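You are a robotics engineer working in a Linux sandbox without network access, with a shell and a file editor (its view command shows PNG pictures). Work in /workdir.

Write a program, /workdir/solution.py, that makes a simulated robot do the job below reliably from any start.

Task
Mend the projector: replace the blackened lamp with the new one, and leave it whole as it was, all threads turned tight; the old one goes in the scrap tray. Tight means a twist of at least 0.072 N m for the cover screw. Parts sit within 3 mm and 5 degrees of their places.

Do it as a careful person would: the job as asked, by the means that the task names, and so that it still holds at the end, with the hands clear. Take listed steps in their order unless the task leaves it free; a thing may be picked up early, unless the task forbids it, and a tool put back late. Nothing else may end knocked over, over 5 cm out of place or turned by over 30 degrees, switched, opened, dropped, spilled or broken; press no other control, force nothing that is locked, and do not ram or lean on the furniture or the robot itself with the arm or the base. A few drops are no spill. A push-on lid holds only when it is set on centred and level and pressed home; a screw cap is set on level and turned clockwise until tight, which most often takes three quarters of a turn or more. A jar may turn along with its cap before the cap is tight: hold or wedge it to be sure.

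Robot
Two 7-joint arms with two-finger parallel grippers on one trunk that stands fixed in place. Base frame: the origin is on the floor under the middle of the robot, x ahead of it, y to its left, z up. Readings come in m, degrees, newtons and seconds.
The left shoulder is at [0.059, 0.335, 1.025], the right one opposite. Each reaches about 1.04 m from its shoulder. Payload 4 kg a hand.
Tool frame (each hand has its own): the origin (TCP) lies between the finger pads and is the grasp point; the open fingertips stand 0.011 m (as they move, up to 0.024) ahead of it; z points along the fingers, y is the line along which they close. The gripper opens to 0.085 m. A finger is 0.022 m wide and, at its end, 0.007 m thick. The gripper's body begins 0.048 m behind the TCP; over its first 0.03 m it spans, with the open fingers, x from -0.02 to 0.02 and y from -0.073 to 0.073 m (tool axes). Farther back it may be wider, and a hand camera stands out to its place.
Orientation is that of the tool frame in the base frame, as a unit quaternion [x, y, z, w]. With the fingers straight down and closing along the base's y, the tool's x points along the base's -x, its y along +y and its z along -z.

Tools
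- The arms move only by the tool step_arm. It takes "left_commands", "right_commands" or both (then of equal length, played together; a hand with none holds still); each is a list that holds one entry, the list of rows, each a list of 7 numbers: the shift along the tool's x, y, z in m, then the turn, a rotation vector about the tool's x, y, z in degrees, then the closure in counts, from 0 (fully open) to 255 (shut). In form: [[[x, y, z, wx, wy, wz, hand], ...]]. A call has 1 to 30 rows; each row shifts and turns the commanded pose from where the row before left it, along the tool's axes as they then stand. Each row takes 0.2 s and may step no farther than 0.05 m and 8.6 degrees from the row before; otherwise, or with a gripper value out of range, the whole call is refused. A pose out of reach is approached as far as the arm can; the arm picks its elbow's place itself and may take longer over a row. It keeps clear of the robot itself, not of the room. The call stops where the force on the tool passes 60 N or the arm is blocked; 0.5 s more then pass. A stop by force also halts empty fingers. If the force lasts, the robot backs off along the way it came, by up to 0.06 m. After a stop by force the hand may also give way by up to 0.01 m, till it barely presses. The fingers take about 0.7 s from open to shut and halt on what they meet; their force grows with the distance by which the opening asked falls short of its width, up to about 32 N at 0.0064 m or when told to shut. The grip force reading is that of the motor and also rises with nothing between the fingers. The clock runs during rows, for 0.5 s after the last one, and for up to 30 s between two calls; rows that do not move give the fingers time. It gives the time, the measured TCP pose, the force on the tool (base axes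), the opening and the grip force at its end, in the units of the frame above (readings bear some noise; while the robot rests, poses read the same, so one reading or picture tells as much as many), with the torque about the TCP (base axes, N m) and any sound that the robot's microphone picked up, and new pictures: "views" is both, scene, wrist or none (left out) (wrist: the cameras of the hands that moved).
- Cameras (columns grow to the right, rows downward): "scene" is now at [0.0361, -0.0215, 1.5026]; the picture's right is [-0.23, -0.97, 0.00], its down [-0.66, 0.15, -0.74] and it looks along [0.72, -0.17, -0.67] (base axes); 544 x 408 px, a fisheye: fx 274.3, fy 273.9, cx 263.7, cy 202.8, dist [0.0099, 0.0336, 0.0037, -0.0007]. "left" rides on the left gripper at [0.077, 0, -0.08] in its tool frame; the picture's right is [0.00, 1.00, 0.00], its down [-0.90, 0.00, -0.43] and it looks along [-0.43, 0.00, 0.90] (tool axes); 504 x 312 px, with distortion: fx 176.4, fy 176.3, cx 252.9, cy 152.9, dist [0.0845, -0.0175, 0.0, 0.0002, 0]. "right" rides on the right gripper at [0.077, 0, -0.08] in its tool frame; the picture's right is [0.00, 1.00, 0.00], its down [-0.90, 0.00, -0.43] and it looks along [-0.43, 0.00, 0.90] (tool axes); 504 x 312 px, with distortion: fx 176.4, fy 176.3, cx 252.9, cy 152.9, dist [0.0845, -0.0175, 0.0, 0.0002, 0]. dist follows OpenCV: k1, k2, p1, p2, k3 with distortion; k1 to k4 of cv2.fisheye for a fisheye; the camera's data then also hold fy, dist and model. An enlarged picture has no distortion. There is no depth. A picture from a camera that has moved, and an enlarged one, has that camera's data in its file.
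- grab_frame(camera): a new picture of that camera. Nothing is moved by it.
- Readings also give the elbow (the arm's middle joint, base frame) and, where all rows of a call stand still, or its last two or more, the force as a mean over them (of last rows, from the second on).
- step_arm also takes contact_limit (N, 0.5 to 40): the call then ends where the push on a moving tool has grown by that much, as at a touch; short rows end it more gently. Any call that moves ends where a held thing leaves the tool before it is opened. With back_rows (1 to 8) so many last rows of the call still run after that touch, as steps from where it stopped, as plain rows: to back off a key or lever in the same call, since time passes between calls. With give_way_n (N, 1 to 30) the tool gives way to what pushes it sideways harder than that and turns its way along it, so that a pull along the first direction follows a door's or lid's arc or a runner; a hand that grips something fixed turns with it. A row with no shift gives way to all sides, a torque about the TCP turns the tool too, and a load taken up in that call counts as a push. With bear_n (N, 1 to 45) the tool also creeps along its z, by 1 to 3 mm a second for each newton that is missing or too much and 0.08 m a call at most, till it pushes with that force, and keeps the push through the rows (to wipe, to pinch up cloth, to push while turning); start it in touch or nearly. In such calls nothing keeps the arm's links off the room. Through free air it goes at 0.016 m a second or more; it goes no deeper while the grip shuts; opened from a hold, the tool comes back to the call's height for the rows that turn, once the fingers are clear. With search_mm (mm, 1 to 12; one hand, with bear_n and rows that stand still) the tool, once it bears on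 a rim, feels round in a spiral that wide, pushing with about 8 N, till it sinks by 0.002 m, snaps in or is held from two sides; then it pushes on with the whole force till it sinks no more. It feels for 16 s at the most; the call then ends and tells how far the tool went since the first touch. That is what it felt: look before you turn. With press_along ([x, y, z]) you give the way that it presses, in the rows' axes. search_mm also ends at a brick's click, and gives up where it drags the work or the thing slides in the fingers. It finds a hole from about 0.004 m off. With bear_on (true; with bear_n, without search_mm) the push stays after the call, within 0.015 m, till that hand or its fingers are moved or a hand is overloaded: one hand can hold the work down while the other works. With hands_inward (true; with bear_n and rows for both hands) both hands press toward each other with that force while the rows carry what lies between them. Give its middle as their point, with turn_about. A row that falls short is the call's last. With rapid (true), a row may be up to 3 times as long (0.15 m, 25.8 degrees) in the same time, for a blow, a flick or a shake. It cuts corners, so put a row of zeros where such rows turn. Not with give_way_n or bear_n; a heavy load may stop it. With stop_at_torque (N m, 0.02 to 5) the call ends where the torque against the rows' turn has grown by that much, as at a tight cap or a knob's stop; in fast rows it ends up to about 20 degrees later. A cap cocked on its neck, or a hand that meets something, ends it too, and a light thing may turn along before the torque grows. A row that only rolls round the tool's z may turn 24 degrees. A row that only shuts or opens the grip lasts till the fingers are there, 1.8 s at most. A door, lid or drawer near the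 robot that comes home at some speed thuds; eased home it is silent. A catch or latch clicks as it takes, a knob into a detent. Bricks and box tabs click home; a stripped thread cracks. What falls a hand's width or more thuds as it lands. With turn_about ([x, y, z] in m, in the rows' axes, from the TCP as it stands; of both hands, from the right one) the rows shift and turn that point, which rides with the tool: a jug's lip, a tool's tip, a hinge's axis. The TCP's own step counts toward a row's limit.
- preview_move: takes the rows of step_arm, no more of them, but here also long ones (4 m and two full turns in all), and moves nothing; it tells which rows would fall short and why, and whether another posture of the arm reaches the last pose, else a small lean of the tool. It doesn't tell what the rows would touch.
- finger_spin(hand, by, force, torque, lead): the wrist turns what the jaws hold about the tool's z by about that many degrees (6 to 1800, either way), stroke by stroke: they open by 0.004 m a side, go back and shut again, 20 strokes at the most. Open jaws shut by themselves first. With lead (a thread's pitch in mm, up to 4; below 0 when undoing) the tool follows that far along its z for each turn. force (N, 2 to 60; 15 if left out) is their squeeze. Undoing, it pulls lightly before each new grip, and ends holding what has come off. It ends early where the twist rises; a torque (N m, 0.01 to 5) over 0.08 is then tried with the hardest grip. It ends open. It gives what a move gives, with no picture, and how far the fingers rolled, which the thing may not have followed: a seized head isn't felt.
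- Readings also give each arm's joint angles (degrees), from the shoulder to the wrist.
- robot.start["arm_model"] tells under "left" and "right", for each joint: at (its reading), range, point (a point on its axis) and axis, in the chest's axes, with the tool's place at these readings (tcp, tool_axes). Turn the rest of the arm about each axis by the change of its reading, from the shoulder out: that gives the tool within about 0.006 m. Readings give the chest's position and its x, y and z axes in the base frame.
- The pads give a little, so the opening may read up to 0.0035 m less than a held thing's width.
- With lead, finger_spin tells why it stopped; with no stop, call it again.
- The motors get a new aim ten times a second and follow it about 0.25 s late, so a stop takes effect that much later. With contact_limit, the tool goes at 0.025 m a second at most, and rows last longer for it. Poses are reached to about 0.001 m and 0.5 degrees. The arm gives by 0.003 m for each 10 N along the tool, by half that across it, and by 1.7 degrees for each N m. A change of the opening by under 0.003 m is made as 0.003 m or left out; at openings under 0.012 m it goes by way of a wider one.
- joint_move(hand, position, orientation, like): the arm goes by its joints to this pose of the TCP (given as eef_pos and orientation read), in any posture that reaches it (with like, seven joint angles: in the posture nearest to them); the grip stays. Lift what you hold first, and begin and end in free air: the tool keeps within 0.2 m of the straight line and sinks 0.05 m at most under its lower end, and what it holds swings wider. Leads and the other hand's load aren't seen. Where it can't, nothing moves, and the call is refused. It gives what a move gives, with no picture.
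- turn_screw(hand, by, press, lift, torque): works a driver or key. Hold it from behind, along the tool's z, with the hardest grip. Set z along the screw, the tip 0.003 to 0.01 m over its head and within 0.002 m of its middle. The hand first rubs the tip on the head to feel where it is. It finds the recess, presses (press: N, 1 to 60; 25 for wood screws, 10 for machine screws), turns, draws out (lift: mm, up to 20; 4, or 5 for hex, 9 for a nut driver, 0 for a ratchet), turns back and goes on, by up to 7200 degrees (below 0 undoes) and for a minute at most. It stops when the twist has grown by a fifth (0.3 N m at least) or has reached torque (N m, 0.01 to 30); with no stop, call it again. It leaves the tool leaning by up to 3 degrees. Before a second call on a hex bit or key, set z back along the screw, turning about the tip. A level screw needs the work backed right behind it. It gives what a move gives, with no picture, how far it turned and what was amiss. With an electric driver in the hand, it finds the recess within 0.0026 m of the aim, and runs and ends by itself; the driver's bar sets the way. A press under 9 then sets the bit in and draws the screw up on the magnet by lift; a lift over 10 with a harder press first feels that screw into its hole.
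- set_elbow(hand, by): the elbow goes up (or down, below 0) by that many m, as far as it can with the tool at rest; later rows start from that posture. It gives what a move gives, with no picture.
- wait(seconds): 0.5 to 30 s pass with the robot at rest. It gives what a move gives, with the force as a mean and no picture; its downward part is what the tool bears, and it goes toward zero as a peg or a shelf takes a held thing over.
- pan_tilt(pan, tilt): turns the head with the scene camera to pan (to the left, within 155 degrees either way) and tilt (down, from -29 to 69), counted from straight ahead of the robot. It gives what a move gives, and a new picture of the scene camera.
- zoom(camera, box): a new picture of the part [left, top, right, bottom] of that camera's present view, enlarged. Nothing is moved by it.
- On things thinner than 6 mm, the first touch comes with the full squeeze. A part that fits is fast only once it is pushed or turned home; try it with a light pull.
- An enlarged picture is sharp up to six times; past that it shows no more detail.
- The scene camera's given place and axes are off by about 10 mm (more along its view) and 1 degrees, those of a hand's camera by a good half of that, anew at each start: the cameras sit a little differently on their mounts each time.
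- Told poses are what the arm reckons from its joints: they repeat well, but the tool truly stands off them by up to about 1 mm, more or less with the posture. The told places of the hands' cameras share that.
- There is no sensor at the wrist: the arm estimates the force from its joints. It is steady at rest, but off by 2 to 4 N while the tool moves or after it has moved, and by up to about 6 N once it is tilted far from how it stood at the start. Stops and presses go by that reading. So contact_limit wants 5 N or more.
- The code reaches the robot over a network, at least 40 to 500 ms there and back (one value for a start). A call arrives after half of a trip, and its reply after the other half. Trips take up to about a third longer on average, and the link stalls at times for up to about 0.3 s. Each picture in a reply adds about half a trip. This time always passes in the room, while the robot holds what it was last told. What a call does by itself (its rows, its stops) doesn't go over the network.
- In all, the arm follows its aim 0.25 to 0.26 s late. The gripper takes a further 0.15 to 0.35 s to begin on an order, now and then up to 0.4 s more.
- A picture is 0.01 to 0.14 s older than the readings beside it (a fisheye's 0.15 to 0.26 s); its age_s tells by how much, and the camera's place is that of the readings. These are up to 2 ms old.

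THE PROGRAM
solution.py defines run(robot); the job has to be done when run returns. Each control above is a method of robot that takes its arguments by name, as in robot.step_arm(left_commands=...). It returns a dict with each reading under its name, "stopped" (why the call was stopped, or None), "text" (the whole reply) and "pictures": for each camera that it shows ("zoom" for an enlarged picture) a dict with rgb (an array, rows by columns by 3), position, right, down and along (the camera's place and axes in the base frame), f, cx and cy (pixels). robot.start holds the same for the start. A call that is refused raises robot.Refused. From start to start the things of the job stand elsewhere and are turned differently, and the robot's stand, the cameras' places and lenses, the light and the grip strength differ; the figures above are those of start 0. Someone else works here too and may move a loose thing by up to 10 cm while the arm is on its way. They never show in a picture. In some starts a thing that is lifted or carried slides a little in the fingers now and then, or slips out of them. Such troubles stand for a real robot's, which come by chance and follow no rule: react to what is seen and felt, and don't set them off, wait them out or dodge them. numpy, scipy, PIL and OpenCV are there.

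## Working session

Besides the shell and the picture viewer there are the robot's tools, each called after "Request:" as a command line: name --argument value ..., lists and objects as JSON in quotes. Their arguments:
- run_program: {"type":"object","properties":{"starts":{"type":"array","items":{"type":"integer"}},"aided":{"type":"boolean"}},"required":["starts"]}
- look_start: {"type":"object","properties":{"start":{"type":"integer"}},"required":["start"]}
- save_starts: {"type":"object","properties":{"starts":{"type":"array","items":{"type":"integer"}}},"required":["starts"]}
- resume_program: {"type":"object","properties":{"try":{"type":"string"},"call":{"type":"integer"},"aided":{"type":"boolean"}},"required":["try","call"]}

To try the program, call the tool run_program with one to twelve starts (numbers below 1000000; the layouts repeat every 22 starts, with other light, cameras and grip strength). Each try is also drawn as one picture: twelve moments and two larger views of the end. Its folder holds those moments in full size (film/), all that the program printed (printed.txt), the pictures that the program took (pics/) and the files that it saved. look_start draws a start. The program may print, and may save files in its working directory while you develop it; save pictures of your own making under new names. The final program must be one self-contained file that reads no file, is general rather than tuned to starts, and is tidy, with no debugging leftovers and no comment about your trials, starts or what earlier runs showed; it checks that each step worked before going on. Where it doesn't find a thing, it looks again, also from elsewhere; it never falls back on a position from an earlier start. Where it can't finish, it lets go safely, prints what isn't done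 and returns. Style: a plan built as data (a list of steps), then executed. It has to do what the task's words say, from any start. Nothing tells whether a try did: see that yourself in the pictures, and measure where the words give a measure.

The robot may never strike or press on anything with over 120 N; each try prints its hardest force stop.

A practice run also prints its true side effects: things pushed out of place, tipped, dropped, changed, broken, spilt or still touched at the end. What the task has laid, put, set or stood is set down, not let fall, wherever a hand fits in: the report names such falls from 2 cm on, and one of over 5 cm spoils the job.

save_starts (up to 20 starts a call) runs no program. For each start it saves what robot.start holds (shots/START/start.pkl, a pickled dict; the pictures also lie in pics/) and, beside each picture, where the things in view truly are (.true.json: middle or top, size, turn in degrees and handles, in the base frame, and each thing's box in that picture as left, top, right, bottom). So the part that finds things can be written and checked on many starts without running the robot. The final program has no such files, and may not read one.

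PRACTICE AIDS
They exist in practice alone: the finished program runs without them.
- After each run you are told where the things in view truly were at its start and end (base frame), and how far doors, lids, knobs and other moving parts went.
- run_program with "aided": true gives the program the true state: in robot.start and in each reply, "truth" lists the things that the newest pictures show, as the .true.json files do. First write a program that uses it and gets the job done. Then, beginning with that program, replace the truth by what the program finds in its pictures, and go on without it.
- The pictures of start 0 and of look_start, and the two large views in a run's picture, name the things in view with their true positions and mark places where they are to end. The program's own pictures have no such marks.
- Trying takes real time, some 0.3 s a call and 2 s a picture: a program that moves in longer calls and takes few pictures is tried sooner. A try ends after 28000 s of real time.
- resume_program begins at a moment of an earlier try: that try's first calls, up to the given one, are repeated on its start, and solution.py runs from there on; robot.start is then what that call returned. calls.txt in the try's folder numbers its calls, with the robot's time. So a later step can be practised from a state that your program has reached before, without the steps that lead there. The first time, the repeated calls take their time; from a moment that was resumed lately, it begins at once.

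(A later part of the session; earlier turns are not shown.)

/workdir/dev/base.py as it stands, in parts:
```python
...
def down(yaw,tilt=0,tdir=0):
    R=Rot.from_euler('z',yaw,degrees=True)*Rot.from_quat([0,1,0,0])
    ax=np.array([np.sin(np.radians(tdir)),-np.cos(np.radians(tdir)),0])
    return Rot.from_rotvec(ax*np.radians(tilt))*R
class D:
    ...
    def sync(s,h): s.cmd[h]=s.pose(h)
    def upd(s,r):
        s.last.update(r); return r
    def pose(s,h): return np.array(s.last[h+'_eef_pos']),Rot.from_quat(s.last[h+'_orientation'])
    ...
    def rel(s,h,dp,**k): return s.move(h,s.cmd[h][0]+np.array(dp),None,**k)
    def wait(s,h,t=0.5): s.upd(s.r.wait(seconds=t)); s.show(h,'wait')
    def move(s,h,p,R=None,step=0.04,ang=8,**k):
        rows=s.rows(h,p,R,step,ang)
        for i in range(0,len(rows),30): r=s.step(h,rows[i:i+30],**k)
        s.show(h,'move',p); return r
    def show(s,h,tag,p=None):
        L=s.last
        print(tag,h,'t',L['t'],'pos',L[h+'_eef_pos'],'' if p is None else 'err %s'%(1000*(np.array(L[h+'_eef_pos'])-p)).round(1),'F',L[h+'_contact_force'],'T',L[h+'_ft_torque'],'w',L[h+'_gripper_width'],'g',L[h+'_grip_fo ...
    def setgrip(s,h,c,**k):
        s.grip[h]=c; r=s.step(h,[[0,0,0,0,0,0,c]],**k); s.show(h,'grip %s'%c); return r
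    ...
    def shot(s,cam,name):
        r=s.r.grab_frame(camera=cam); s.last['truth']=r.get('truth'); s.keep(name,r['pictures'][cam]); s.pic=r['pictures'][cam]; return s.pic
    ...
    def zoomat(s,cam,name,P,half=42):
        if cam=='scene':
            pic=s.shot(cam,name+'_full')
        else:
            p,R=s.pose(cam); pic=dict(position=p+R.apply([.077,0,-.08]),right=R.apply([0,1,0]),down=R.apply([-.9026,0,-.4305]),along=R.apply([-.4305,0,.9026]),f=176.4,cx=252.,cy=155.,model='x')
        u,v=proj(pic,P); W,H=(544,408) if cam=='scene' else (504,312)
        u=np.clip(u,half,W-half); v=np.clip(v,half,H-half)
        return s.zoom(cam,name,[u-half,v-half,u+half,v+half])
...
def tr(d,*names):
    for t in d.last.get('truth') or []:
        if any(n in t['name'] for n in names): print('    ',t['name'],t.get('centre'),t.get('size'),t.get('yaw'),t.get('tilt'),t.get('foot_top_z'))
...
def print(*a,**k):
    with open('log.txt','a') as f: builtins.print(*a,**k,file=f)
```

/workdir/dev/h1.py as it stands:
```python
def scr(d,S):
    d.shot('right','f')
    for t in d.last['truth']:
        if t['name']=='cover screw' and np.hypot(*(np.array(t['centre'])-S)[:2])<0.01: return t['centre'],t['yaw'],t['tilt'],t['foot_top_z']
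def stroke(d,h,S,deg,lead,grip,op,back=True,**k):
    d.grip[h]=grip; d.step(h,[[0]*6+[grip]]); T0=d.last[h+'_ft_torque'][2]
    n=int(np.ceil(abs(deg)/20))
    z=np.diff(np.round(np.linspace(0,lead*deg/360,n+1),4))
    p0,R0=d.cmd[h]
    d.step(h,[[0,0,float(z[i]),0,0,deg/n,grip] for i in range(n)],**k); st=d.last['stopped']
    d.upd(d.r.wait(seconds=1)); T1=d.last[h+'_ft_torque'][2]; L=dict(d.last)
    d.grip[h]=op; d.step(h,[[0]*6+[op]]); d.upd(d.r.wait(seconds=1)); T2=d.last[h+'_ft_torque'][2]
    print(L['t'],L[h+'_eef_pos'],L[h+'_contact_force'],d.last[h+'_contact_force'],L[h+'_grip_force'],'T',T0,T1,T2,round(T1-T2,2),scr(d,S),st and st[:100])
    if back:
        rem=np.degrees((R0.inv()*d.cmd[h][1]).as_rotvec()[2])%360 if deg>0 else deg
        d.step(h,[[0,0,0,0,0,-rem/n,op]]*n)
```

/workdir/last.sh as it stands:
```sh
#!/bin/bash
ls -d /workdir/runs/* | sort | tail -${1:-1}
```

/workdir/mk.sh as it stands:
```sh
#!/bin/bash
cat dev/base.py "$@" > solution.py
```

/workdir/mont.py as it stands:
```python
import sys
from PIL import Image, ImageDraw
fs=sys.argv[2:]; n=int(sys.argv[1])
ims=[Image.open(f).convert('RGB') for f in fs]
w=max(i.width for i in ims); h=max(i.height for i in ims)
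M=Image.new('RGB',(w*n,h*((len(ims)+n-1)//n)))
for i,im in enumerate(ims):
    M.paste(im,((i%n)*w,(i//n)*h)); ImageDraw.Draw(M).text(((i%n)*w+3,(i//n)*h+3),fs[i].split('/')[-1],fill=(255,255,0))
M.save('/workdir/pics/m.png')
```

```bash
cd /workdir && cat > dev/e14.py <<'E'
def jm(d,h,p,R,like):
    d.upd(d.r.joint_move(hand=h,position=list(map(float,p)),orientation=list(map(float,R.as_quat())),like=list(map(float,like)))); d.sync(h); d.show(h,'jm',p); print(d.last[h+'_joint angles'])
def run(robot):
    d=D(robot); h='right'; d.setgrip(h,90)
    H=np.array([0.6703,-0.164,0.7645])
    jm(d,h,H+[0,0,0.10],down(96-360),[20,60,0,50,0,80,-110]); d.zoomat(h,'a0',H+[0,-0.025,0],50)
    R=down(96,20,96+180); z=R.apply([0,0,1])
    d.move(h,H-0.06*z,R); d.zoomat(h,'a1',H+[0,-0.025,0],70)
    d.move(h,H-0.024*z,R,step=0.01); d.move(h,H-0.005*z,R,step=0.001,contact_limit=5)
    d.rel(h,[0,0,0.002])
    d.setgrip(h,255); d.rel(h,[0,0,0.03],step=0.01); d.rel(h,[0,-0.03,0.17]); d.shot(h,'f'); tr(d,'stubby')
    d.zoomat(h,'a2',d.pose(h)[0]+[0,-0.04,-0.015],80)
    S=np.array([0.666,-0.038,0.887])
    jm(d,h,S+[-0.02,0,0.12],down(8,70,8),[21,43,-26,115,138,60,32]); d.shot(h,'a3'); tr(d,'stubby')
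    d.zoomat('scene','a4',S+[0,0,0.05],40)
    d.move('left',[0.62,0.2,1.0],down(-90,60,-90)); d.zoomat('left','a5',S+[0,0,0.08],80)
E
./mk.sh dev/h1.py dev/e14.py
```

```text
(no output)
```

Request:
run_program --starts '[176]' --aided true

```text
start 176: the program crashed; ended at 28 s after 14 calls; force stops 0; side effects: pj board tipped; pj board is still touched; picture: runs/019_start176/film.png
truly, at the start (base frame, m): projector middle [0.638, 0.055, 0.81], turned -82.0 degrees; lamp middle [0.787, -0.163, 0.776], turned 168.0 degrees; lamp cover middle [0.646, -0.004, 0.843], turned -82.0 degrees; cover screw middle [0.666, -0.038, 0.882], turned -82.0 degrees; cover screw middle [0.626, 0.029, 0.882], turned -82.0 degrees; scrap tray top [0.707, 0.282, 0.744], turned -72.0 degrees; scrap tray middle [0.707, 0.282, 0.752], turned -72.0 degrees; stubby screwdriver middle [0.673, -0.19, 0.764], turned -84.0 degrees
truly, at the end (base frame, m): projector middle [0.638, 0.055, 0.81], turned -82.0 degrees; lamp middle [0.806, -0.437, 0.753], turned -169.0 degrees; lamp cover middle [0.646, -0.004, 0.843], turned -82.0 degrees; cover screw middle [0.666, -0.038, 0.882], turned -82.0 degrees; cover screw middle [0.626, 0.029, 0.882], turned -82.0 degrees; scrap tray top [0.707, 0.282, 0.744], turned -72.0 degrees; projector board middle [0.669, -0.227, 0.867], turned -84.0 degrees; stubby screwdriver middle [0.685, -0.339, 0.756], turned -76.0 degrees; projector leaflet middle [0.964, -0.014, 0.873], turned -83.0 degrees; scrap tray middle [0.707, 0.282, 0.752], turned -72.0 degrees
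Traceback (most recent call last):
  File "solution.py", line 106, in run
    jm(d,h,S+[-0.02,0,0.12],down(8,70,8),[21,43,-26,115,138,60,32]); d.shot(h,'a3'); tr(d,'stubby')
    ~~^^^^^^^^^^^^^^^^^^^^^^^^^^^^^^^^^^^^^^^^^^^^^^^^^^^^^^^^^^^^^
  File "solution.py", line 94, in jm
    d.upd(d.r.joint_move(hand=h,position=list(map(float,p)),orientation=list(map(float,R.as_quat())),like=list(map(float,like)))); d.sync(h); d.show(h,'jm',p); print(d.last[h+'_joint angles'])
          ~~~~~~~~~~~~~~^^^^^^^^^^^^^^^^^^^^^^^^^^^^^^^^^^^^^^^^^^^^^^^^^^^^^^^^^^^^^^^^^^^^^^^^^^^^^^^^^^^^^^^^^^^^^^^^^^^^^^^^
Refused: it found no way there; nothing moved
```

```bash
cd $(/workdir/last.sh) && pwd && cat log.txt | sed 's/ T \[[^]]*\]//'| cut -c1-200 ; tail -1 calls.txt;  python3 /workdir/mont.py 3 a0.png a1.png a2.png a3.png a5.png a4.png
```

```text
/workdir/runs/019_start176
grip 90 right t 1.2 pos [0.4384, -0.1388, 1.1373]  F [0.1, -0.3, 0.0] w 0.0553 g 0.1 j7 145.8  
jm right t 14.3 pos [0.67, -0.1641, 0.8644] err [-0.3 -0.1 -0.1] F [-0.4, -1.7, 2.3] w 0.0553 g 0.0 j7 -101.0  
[13.5, 53.1, -4.0, 56.4, 3.4, 70.6, -101.0]
move right t 15.8 pos [0.6697, -0.1449, 0.8222] err [ 1.5 -1.3  1.3] F [0.7, -1.1, 3.1] w 0.0553 g 0.0 j7 -112.9  
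move right t 17.5 pos [0.6703, -0.1561, 0.7868] err [ 0.9 -0.3 -0.3] F [-1.4, 0.5, 4.3] w 0.0553 g 0.1 j7 -113.2  
move right t 22.1 pos [0.671, -0.1627, 0.7695] err [ 0.9 -0.4  0.3] F [0.2, -0.3, 6.8] w 0.0555 g 0.6 j7 -113.3  
move right t 22.9 pos [0.6707, -0.1627, 0.77] err [ 0.6 -0.4 -1.2] F [0.0, 0.2, 5.1] w 0.0553 g 0.0 j7 -113.3  
grip 255 right t 24.6 pos [0.6709, -0.1627, 0.7716]  F [-0.4, 0.6, 6.8] w 0.044 g 21.1 j7 -113.2  
move right t 26.0 pos [0.6703, -0.1624, 0.8004] err [ 0.2 -0.1 -0.8] F [0.1, -2.7, -3.7] w 0.044 g 21.0 j7 -112.3  
move right t 27.6 pos [0.6709, -0.1927, 0.972] err [ 0.8 -0.4  0.8] F [0.5, -1.2, -1.0] w 0.044 g 21.0 j7 -104.0  
     stubby screwdriver [0.684, -0.34, 0.757] [0.095, 0.036, 0.033] -76.0 5 [0.739, 0.775]
13 27.9 s zoomTraceback (most recent call last):
  File "/workdir/mont.py", line 4, in <module>
    ims=[Image.open(f).convert('RGB') for f in fs]
         ~~~~~~~~~~^^^
    fp = builtins.open(filename, "rb")
FileNotFoundError: [Errno 2] No such file or directory: 'a3.png'
```

View /workdir/pics/m.png

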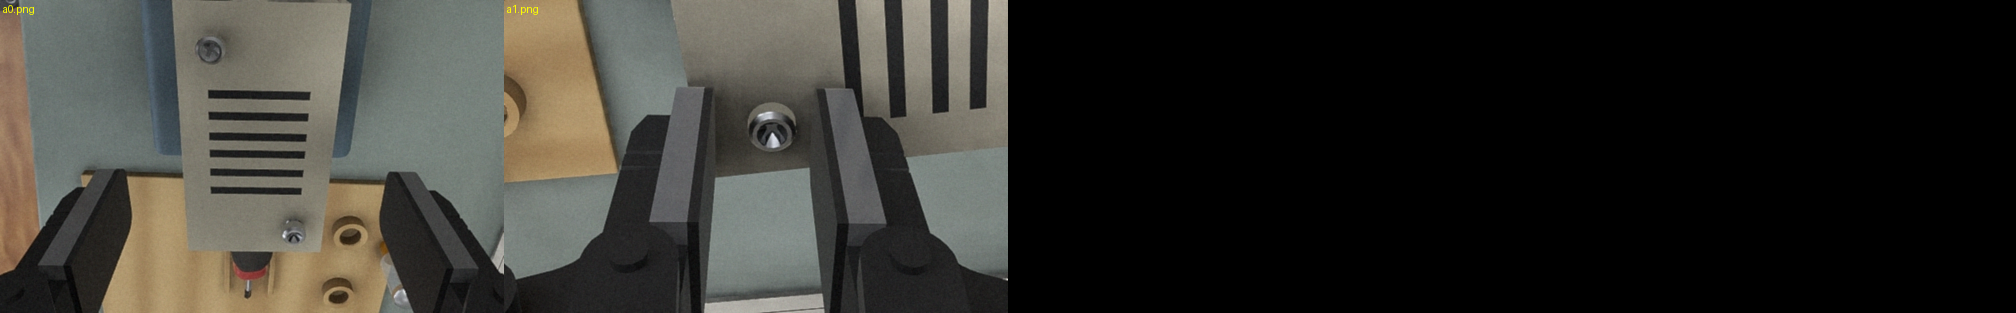

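```bash
cd $(/workdir/last.sh) && python3 -c "
from PIL import Image
M=Image.new('RGB',(2016,624))
for i,n in enumerate(['a0','a1']): M.paste(Image.open(n+'.png').resize((1008,624),Image.LANCZOS),(1008*i,0))
M.save('/workdir/pics/m.png')"
```

```text
(no output)
```

View /workdir/pics/m.png

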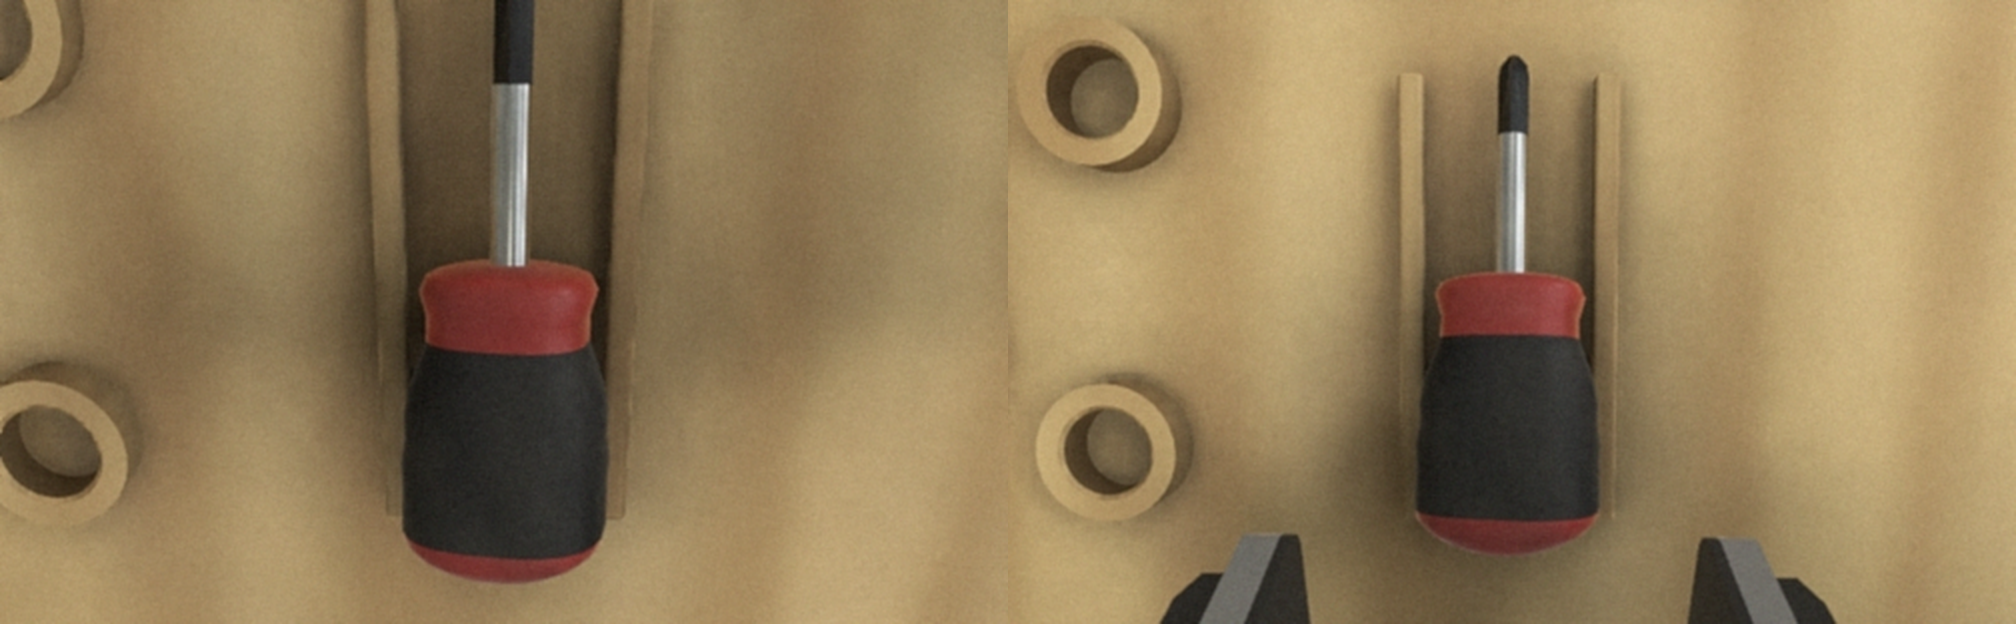

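```bash
cd /workdir && ls && cat dev/base.py && cat dev/h1.py && cat dev/kin.py && cat dev/ana.py && cat mk.sh last.sh mont.py
```

```text
dev
last.sh
lay.py
mk.sh
mont.py
pics
runs
shots
solution.py
start0
import numpy as np, pickle, cv2
from PIL import Image
from scipy.spatial.transform import Rotation as Rot
np.set_printoptions(precision=4,suppress=True,linewidth=160)
def down(yaw,tilt=0,tdir=0):
    R=Rot.from_euler('z',yaw,degrees=True)*Rot.from_quat([0,1,0,0])
    ax=np.array([np.sin(np.radians(tdir)),-np.cos(np.radians(tdir)),0])
    return Rot.from_rotvec(ax*np.radians(tilt))*R
class D:
    def __init__(s,robot):
        s.r=robot; s.last=dict(robot.start); s.grip={'left':0,'right':0}; s.n=0; s.cmd={}
        s.sync('left'); s.sync('right')
    def sync(s,h): s.cmd[h]=s.pose(h)
    def upd(s,r):
        s.last.update(r); return r
    def pose(s,h): return np.array(s.last[h+'_eef_pos']),Rot.from_quat(s.last[h+'_orientation'])
    def rows(s,h,p1,R1,step=0.04,ang=8):
        p0,R0=s.cmd[h]
        if R1 is None: R1=R0
        rv=(R0.inv()*R1).as_rotvec(degrees=True); d=np.array(p1)-p0
        n=int(max(1,np.ceil(np.linalg.norm(d)/step),np.ceil(np.linalg.norm(rv)/ang)))
        out=[]
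        for i in range(n):
            Ri=R0*Rot.from_rotvec(rv*i/n,degrees=True)
            out.append([*map(float,Ri.inv().apply(d/n)),*map(float,rv/n),s.grip[h]])
        return out
    def step(s,h,rows,**k):
        r=s.upd(s.r.step_arm(**{h+'_commands':[rows]},**k))
        p,R=s.cmd[h]
        for row in rows:
            p=p+R.apply(row[:3]); R=R*Rot.from_rotvec(row[3:6],degrees=True)
        s.cmd[h]=(p,R)
        if r['stopped'] or set(k)&{'bear_n','give_way_n'}: s.sync(h)
        return r
    def spin(s,h,**k):
        r=s.upd(s.r.finger_spin(hand=h,**k)); s.sync(h); s.show(h,'spin %s'%k); return r
    def rel(s,h,dp,**k): return s.move(h,s.cmd[h][0]+np.array(dp),None,**k)
    def wait(s,h,t=0.5): s.upd(s.r.wait(seconds=t)); s.show(h,'wait')
    def move(s,h,p,R=None,step=0.04,ang=8,**k):
        rows=s.rows(h,p,R,step,ang)
        for i in range(0,len(rows),30): r=s.step(h,rows[i:i+30],**k)
        s.show(h,'move',p); return r
    def show(s,h,tag,p=None):
        L=s.last
        print(tag,h,'t',L['t'],'pos',L[h+'_eef_pos'],'' if p is None else 'err %s'%(1000*(np.array(L[h+'_eef_pos'])-p)).round(1),'F',L[h+'_contact_force'],'T',L[h+'_ft_torque'],'w',L[h+'_gripper_width'],'g',L[h+'_grip_force'],'j7',L[h+'_joint angles'][-1],'STOP %s'%L['stopped'][:90] if L['stopped'] else '',extra(L))
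    def setgrip(s,h,c,**k):
        s.grip[h]=c; r=s.step(h,[[0,0,0,0,0,0,c]],**k); s.show(h,'grip %s'%c); return r
    def keep(s,name,pic):
        Image.fromarray(pic['rgb']).save(name+'.png')
        pickle.dump((pic,{k:v for k,v in s.last.items() if k!='pictures'}),open(name+'.pkl','wb'))
    def shot(s,cam,name):
        r=s.r.grab_frame(camera=cam); s.last['truth']=r.get('truth'); s.keep(name,r['pictures'][cam]); s.pic=r['pictures'][cam]; return s.pic
    def zoom(s,cam,name,box):
        r=s.r.zoom(camera=cam,box=[int(b) for b in box]); s.keep(name,r['pictures']['zoom']); return r['pictures']['zoom']
    def zoomat(s,cam,name,P,half=42):
        if cam=='scene':
            pic=s.shot(cam,name+'_full')
        else:
            p,R=s.pose(cam); pic=dict(position=p+R.apply([.077,0,-.08]),right=R.apply([0,1,0]),down=R.apply([-.9026,0,-.4305]),along=R.apply([-.4305,0,.9026]),f=176.4,cx=252.,cy=155.,model='x')
        u,v=proj(pic,P); W,H=(544,408) if cam=='scene' else (504,312)
        u=np.clip(u,half,W-half); v=np.clip(v,half,H-half)
        return s.zoom(cam,name,[u-half,v-half,u+half,v+half])
def extra(L):
    return ' | '.join(l for l in L['text'].split('\n') if not l.startswith(('left_','right_','t:','chest','head','right joints','left joints','stopped')))
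def proj(pic,P):
    d=np.array(P)-pic['position']; x,y,z=d@pic['right'],d@pic['down'],d@pic['along']
    x,y=x/z,y/z
    if pic.get('model')=='fisheye':
        r=np.hypot(x,y); t=np.arctan(r); k=pic['dist']; f=t*(1+k[0]*t**2+k[1]*t**4+k[2]*t**6+k[3]*t**8)/r; x,y=x*f,y*f
    return pic['f']*x+pic['cx'],pic['f']*y+pic['cy']
def tr(d,*names):
    for t in d.last.get('truth') or []:
        if any(n in t['name'] for n in names): print('    ',t['name'],t.get('centre'),t.get('size'),t.get('yaw'),t.get('tilt'),t.get('foot_top_z'))
import builtins
def print(*a,**k):
    with open('log.txt','a') as f: builtins.print(*a,**k,file=f)
def scr(d,S):
    d.shot('right','f')
    for t in d.last['truth']:
        if t['name']=='cover screw' and np.hypot(*(np.array(t['centre'])-S)[:2])<0.01: return t['centre'],t['yaw'],t['tilt'],t['foot_top_z']
def stroke(d,h,S,deg,lead,grip,op,back=True,**k):
    d.grip[h]=grip; d.step(h,[[0]*6+[grip]]); T0=d.last[h+'_ft_torque'][2]
    n=int(np.ceil(abs(deg)/20))
    z=np.diff(np.round(np.linspace(0,lead*deg/360,n+1),4))
    p0,R0=d.cmd[h]
    d.step(h,[[0,0,float(z[i]),0,0,deg/n,grip] for i in range(n)],**k); st=d.last['stopped']
    d.upd(d.r.wait(seconds=1)); T1=d.last[h+'_ft_torque'][2]; L=dict(d.last)
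    d.grip[h]=op; d.step(h,[[0]*6+[op]]); d.upd(d.r.wait(seconds=1)); T2=d.last[h+'_ft_torque'][2]
    print(L['t'],L[h+'_eef_pos'],L[h+'_contact_force'],d.last[h+'_contact_force'],L[h+'_grip_force'],'T',T0,T1,T2,round(T1-T2,2),scr(d,S),st and st[:100])
    if back:
        rem=np.degrees((R0.inv()*d.cmd[h][1]).as_rotvec()[2])%360 if deg>0 else deg
        d.step(h,[[0,0,0,0,0,-rem/n,op]]*n)
def skew(v):
    return np.array([[0,-v[2],v[1]],[v[2],0,-v[0]],[-v[1],v[0],0.]])
class Kin:
    def __init__(s,start,h):
        m=start['arm_model'][h]; s.at=np.array(m['at']); s.lo,s.hi=np.array(m['range']).T
        C=np.array(start['chest axes']).T; c=np.array(start['chest position'])
        s.pt=np.array(m['point'])@C.T+c; s.ax=np.array(m['axis'])@C.T; s.ax/=np.linalg.norm(s.ax,axis=1)[:,None]
        s.tcp=C@m['tcp']+c; s.R0=Rot.from_matrix(C@np.array(m['tool_axes']).T).as_matrix()
        s.K=[skew(a) for a in s.ax]
    def fk(s,q):
        q=np.atleast_2d(q); a=np.radians(q-s.at); n=len(q)
        R=np.tile(np.eye(3),(n,1,1)); t=np.zeros((n,3)); P=[];A=[]
        for i in range(7):
            P.append(R@s.pt[i]+t); A.append(R@s.ax[i])
            Ri=np.eye(3)+np.sin(a[:,i,None,None])*s.K[i]+(1-np.cos(a[:,i,None,None]))*(s.K[i]@s.K[i])
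            R=R@Ri; t=P[-1]-R@s.pt[i]
        return R@s.tcp+t,R@s.R0,np.stack(P,1),np.stack(A,1)
    def ik(s,p,R,q,it=60):
        q=np.atleast_2d(q).astype(float).copy()
        for _ in range(it):
            pp,RR,P,A=s.fk(q)
            e=np.c_[p-pp,0.3*Rot.from_matrix(R@RR.transpose(0,2,1)).as_rotvec()]
            J=np.concatenate([np.cross(A,pp[:,None]-P),0.3*A],2).transpose(0,2,1)
            dq=np.degrees((J.transpose(0,2,1)@np.linalg.solve(J@J.transpose(0,2,1)+1e-3*np.eye(6),e[...,None]))[...,0])
            dq*=np.minimum(1,20/(np.abs(dq).max(1,keepdims=True)+1e-9))
            q=np.clip(q+dq,s.lo+3,s.hi-3)
        return q,np.linalg.norm(e,axis=1)
import numpy as np,pickle,cv2,glob,json
from scipy.spatial.transform import Rotation as Rot
np.set_printoptions(precision=4,suppress=True,linewidth=160)
def load(run,name):
    d=glob.glob(f'/workdir/runs/{run}*')[0]
    return pickle.load(open(f'{d}/{name}.pkl','rb'))
def ray(p,u,v):
    x,y=(u-p['cx'])/p['f'],(v-p['cy'])/p.get('fy',p['f'])
    if p.get('model')=='radial':
        x,y=cv2.undistortPoints(np.array([[[x,y]]],float),np.eye(3),np.array(p['dist'],float))[0,0]
    if p.get('model')=='fisheye':
        x,y=cv2.fisheye.undistortPoints(np.array([[[x,y]]],float),np.eye(3),np.array(p['dist'],float))[0,0]
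    d=p['along']+x*p['right']+y*p['down']; return d/np.linalg.norm(d)
def hit(p,u,v,z):
    d=ray(p,u,v); return p['position']+d*(z-p['position'][2])/d[2]
def tri(*obs):
    A=np.zeros((3,3));b=np.zeros(3)
    for p,u,v in obs:
        d=ray(p,u,v); M=np.eye(3)-np.outer(d,d); A+=M; b+=M@p['position']
    return np.linalg.solve(A,b)
def local(P,c,yaw):
    return Rot.from_euler('z',-yaw,degrees=True).apply(np.array(P)-np.array([c[0],c[1],0]))
#!/bin/bash
cat dev/base.py "$@" > solution.py
#!/bin/bash
ls -d /workdir/runs/* | sort | tail -${1:-1}
import sys
from PIL import Image, ImageDraw
fs=sys.argv[2:]; n=int(sys.argv[1])
ims=[Image.open(f).convert('RGB') for f in fs]
w=max(i.width for i in ims); h=max(i.height for i in ims)
M=Image.new('RGB',(w*n,h*((len(ims)+n-1)//n)))
for i,im in enumerate(ims):
    M.paste(im,((i%n)*w,(i//n)*h)); ImageDraw.Draw(M).text(((i%n)*w+3,(i//n)*h+3),fs[i].split('/')[-1],fill=(255,255,0))
M.save('/workdir/pics/m.png')
```

```bash
cd /workdir && cat dev/e14.py; ls -d tries/* 2>/dev/null | tail -30; ./last.sh 3; cat shots/0/pics/000_scene.true.json
```

```text
def jm(d,h,p,R,like):
    d.upd(d.r.joint_move(hand=h,position=list(map(float,p)),orientation=list(map(float,R.as_quat())),like=list(map(float,like)))); d.sync(h); d.show(h,'jm',p); print(d.last[h+'_joint angles'])
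def run(robot):
    d=D(robot); h='right'; d.setgrip(h,90)
    H=np.array([0.6703,-0.164,0.7645])
    jm(d,h,H+[0,0,0.10],down(96-360),[20,60,0,50,0,80,-110]); d.zoomat(h,'a0',H+[0,-0.025,0],50)
    R=down(96,20,96+180); z=R.apply([0,0,1])
    d.move(h,H-0.06*z,R); d.zoomat(h,'a1',H+[0,-0.025,0],70)
    d.move(h,H-0.024*z,R,step=0.01); d.move(h,H-0.005*z,R,step=0.001,contact_limit=5)
    d.rel(h,[0,0,0.002])
    d.setgrip(h,255); d.rel(h,[0,0,0.03],step=0.01); d.rel(h,[0,-0.03,0.17]); d.shot(h,'f'); tr(d,'stubby')
    d.zoomat(h,'a2',d.pose(h)[0]+[0,-0.04,-0.015],80)
    S=np.array([0.666,-0.038,0.887])
    jm(d,h,S+[-0.02,0,0.12],down(8,70,8),[21,43,-26,115,138,60,32]); d.shot(h,'a3'); tr(d,'stubby')
    d.zoomat('scene','a4',S+[0,0,0.05],40)
    d.move('left',[0.62,0.2,1.0],down(-90,60,-90)); d.zoomat('left','a5',S+[0,0,0.08],80)
/workdir/runs/018_start66
/workdir/runs/018_start88
/workdir/runs/019_start176
{"time_s": 0.0, "things": [{"name": "projector", "centre": [0.638, 0.055, 0.81], "size": [0.239, 0.12, 0.14], "yaw": -82.0, "tilt": 0, "foot_top_z": [0.74, 0.88], "box": [160, 221, 238, 274]}, {"name": "lamp", "centre": [0.787, -0.163, 0.776], "size": [0.025, 0.025, 0.057], "yaw": 168.0, "tilt": 0, "foot_top_z": [0.748, 0.805]}, {"name": "lamp cover", "centre": [0.646, -0.004, 0.843], "size": [0.1, 0.054, 0.082], "yaw": -82.0, "tilt": 0, "foot_top_z": [0.802, 0.883], "box": [197, 215, 232, 251]}, {"name": "cover screw", "centre": [0.666, -0.038, 0.882], "size": [0.009, 0.009, 0.01], "yaw": -82.0, "tilt": 0, "foot_top_z": [0.877, 0.887]}, {"name": "cover screw", "centre": [0.626, 0.03, 0.882], "size": [0.009, 0.009, 0.01], "yaw": -82.0, "tilt": 0, "foot_top_z": [0.877, 0.887]}, {"name": "scrap tray", "top": [0.707, 0.282, 0.744], "size": [0.13, 0.09], "yaw": -72.0},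 {"name": "scrap tray", "centre": [0.707, 0.282, 0.752], "size": [0.14, 0.1, 0.025], "yaw": -72.0, "tilt": 0, "foot_top_z": [0.74, 0.765], "box": [121, 229, 162, 266]}, {"name": "stubby screwdriver", "centre": [0.673, -0.19, 0.764], "size": [0.095, 0.036, 0.033], "yaw": -84.0, "tilt": 0, "foot_top_z": [0.748, 0.781], "handles": [[0.67, -0.164, 0.764]], "box": [255, 231, 280, 241]}, {"name": "projector board", "centre": [0.675, -0.25, 0.75], "size": [0.27, 0.26, 0.02], "yaw": -84.0, "tilt": 0, "foot_top_z": [0.74, 0.76], "box": [239, 208, 331, 272]}]}
```

View /workdir/start0/pics/000_scene.png

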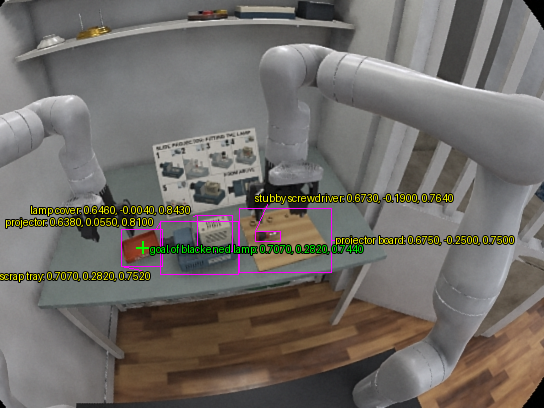

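```bash
cd /workdir && ls runs/004*/ runs/019*/ && cat runs/019*/log.txt | cut -c1-260 && python3 mont.py 2 runs/019*/a0.png runs/019*/a1.png runs/019*/a2.png $(ls runs/004*/*.png | grep -i -E 'drv|driver' | head -3)
```

```text
runs/004_start0/:
a0.pkl
a0.png
a1.pkl
a1.png
a2.pkl
a2.png
a3.pkl
a3.png
b0.pkl
b0.png
b1.pkl
b1.png
b2.pkl
b2.png
b3.pkl
b3.png
b4.pkl
b4.png
calls.txt
film
film.png
g100.pkl
g100.png
g180.pkl
g180.png
g200.pkl
g200.png
g220.pkl
g220.png
g240.pkl
g240.png
g255.pkl
g255.png
pics
printed.txt
solution.py

runs/019_start176/:
a0.pkl
a0.png
a1.pkl
a1.png
a2.pkl
a2.png
calls.txt
f.pkl
f.png
film
film.png
log.txt
pics
printed.txt
solution.py
grip 90 right t 1.2 pos [0.4384, -0.1388, 1.1373]  F [0.1, -0.3, 0.0] T [0.0, 0.04, 0.04] w 0.0553 g 0.1 j7 145.8  
jm right t 14.3 pos [0.67, -0.1641, 0.8644] err [-0.3 -0.1 -0.1] F [-0.4, -1.7, 2.3] T [0.02, 0.02, 0.17] w 0.0553 g 0.0 j7 -101.0  
[13.5, 53.1, -4.0, 56.4, 3.4, 70.6, -101.0]
move right t 15.8 pos [0.6697, -0.1449, 0.8222] err [ 1.5 -1.3  1.3] F [0.7, -1.1, 3.1] T [0.01, 0.11, 0.06] w 0.0553 g 0.0 j7 -112.9  
move right t 17.5 pos [0.6703, -0.1561, 0.7868] err [ 0.9 -0.3 -0.3] F [-1.4, 0.5, 4.3] T [-0.04, -0.12, 0.24] w 0.0553 g 0.1 j7 -113.2  
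move right t 22.1 pos [0.671, -0.1627, 0.7695] err [ 0.9 -0.4  0.3] F [0.2, -0.3, 6.8] T [0.06, 0.25, 0.2] w 0.0555 g 0.6 j7 -113.3  
move right t 22.9 pos [0.6707, -0.1627, 0.77] err [ 0.6 -0.4 -1.2] F [0.0, 0.2, 5.1] T [0.06, 0.26, 0.18] w 0.0553 g 0.0 j7 -113.3  
grip 255 right t 24.6 pos [0.6709, -0.1627, 0.7716]  F [-0.4, 0.6, 6.8] T [-0.01, 0.31, -0.03] w 0.044 g 21.1 j7 -113.2  
move right t 26.0 pos [0.6703, -0.1624, 0.8004] err [ 0.2 -0.1 -0.8] F [0.1, -2.7, -3.7] T [0.1, 0.05, 0.06] w 0.044 g 21.0 j7 -112.3  
move right t 27.6 pos [0.6709, -0.1927, 0.972] err [ 0.8 -0.4  0.8] F [0.5, -1.2, -1.0] T [0.09, 0.21, 0.27] w 0.044 g 21.0 j7 -104.0  
     stubby screwdriver [0.684, -0.34, 0.757] [0.095, 0.036, 0.033] -76.0 5 [0.739, 0.775]
```

View /workdir/pics/m.png

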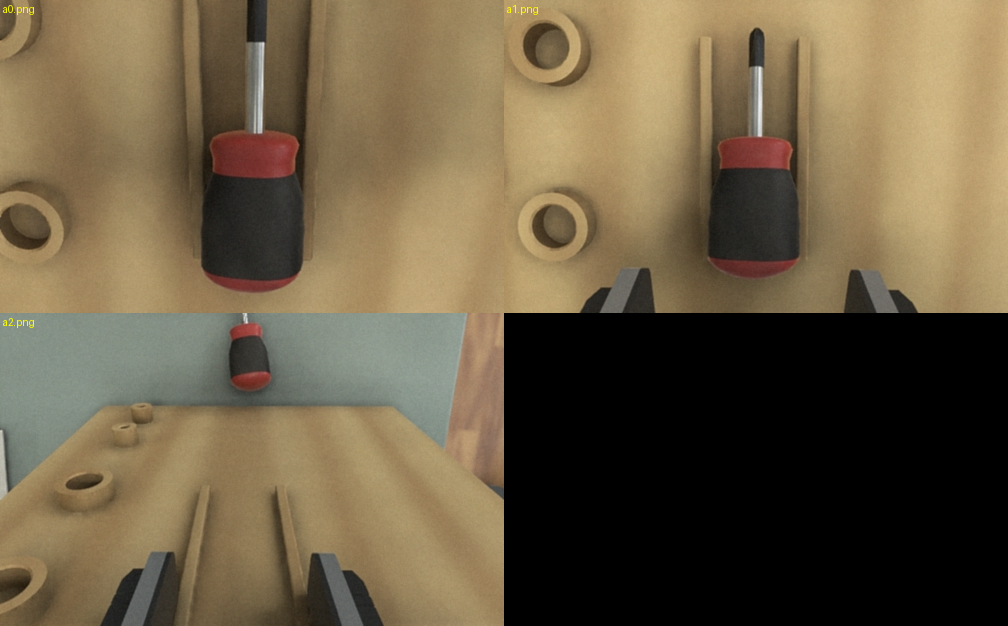

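```bash
cd /workdir && cat > dev/e15.py <<'EOF'
def jm(d,h,p,R,like):
    d.upd(d.r.joint_move(hand=h,position=list(map(float,p)),orientation=list(map(float,R.as_quat())),like=list(map(float,like)))); d.sync(h); d.show(h,'jm',p); print(d.last[h+'_joint angles'])
def run(robot):
    d=D(robot); h='right'; d.setgrip(h,255)
    H=np.array([0.6703,-0.164,0.7645]); ax=np.array([np.cos(np.radians(-84)),np.sin(np.radians(-84)),0]); sd=np.cross([0,0,1],ax)
    jm(d,h,H+[0,0,0.10],down(96-360),[20,60,0,50,0,80,-110])
    for off in (-0.024,-0.05):
        P=H+ax*0.055+sd*off
        d.move(h,[P[0],P[1],0.80]); d.move(h,[P[0],P[1],0.765],step=0.001,contact_limit=5); d.wait(h); d.rel(h,[0,0,0.04])
    d.move(h,H+[0,0,0.10]); d.setgrip(h,100)
    R=down(96,15,96+180); z=R.apply([0,0,1])
    d.move(h,H-0.06*z,R)
    d.move(h,H-0.019*z,R,step=0.01)
    d.setgrip(h,255); d.zoomat(h,'a1',H+[0,-0.025,0],70)
    d.rel(h,[0,0,0.03],step=0.01); d.rel(h,[0,-0.03,0.2]); d.shot(h,'a2'); tr(d,'stubby')
    print(d.last[h+'_joint angles'])
    S=np.array([0.666,-0.038,0.887])
    p,R=d.cmd[h]
    for tilt in (-20,-45,-75):
        d.move(h,p,down(96,tilt,96+180)); print(d.last[h+'_joint angles'],d.last[h+'_elbow'])
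    d.shot(h,'a3'); tr(d,'stubby')
    for yaw in (70,45,20,0,-20,45):
        d.move(h,S+[0,0,0.11]+Rot.from_euler('z',yaw,degrees=True).apply([-0.02,0,0]),down(yaw,75,yaw)); print(d.last[h+'_joint angles'],d.last[h+'_elbow'])
    d.shot(h,'a4'); tr(d,'stubby')
    d.zoomat('scene','a5',S+[0,0,0.05],40)
    d.move('left',[0.62,0.2,1.0],down(-90,60,-90)); d.zoomat('left','a6',S+[0,0,0.08],100)
EOF
./mk.sh dev/h1.py dev/e15.py
```

```text
(no output)
```

Request:
run_program --starts '[0]' --aided true

```text
start 0: the program ran to its end; ended at 74 s after 36 calls; force stops 0; side effects: pj driver is still touched; picture: runs/020_start0/film.png
truly, at the start (base frame, m): projector middle [0.638, 0.055, 0.81], turned -82.0 degrees; lamp middle [0.787, -0.163, 0.776], turned 168.0 degrees; lamp cover middle [0.646, -0.004, 0.843], turned -82.0 degrees; cover screw middle [0.666, -0.038, 0.882], turned -82.0 degrees; cover screw middle [0.626, 0.03, 0.882], turned -82.0 degrees; scrap tray top [0.707, 0.282, 0.744], turned -72.0 degrees; scrap tray middle [0.707, 0.282, 0.752], turned -72.0 degrees; stubby screwdriver middle [0.673, -0.19, 0.764], turned -84.0 degrees; projector board middle [0.675, -0.25, 0.75], turned -84.0 degrees
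truly, at the end (base frame, m): projector middle [0.638, 0.055, 0.81], turned -82.0 degrees; lamp middle [0.788, -0.163, 0.776], turned 168.0 degrees; lamp cover middle [0.646, -0.004, 0.843], turned -82.0 degrees; cover screw middle [0.666, -0.038, 0.882], turned -82.0 degrees; cover screw middle [0.626, 0.03, 0.882], turned -82.0 degrees; scrap tray top [0.707, 0.282, 0.744], turned -72.0 degrees; stubby screwdriver middle [0.665, -0.039, 0.966], turned 123.0 degrees; scrap tray middle [0.707, 0.282, 0.752], turned -72.0 degrees; projector board middle [0.675, -0.25, 0.75], turned -84.0 degrees; projector leaflet middle [0.964, -0.013, 0.873], turned -83.0 degrees
```

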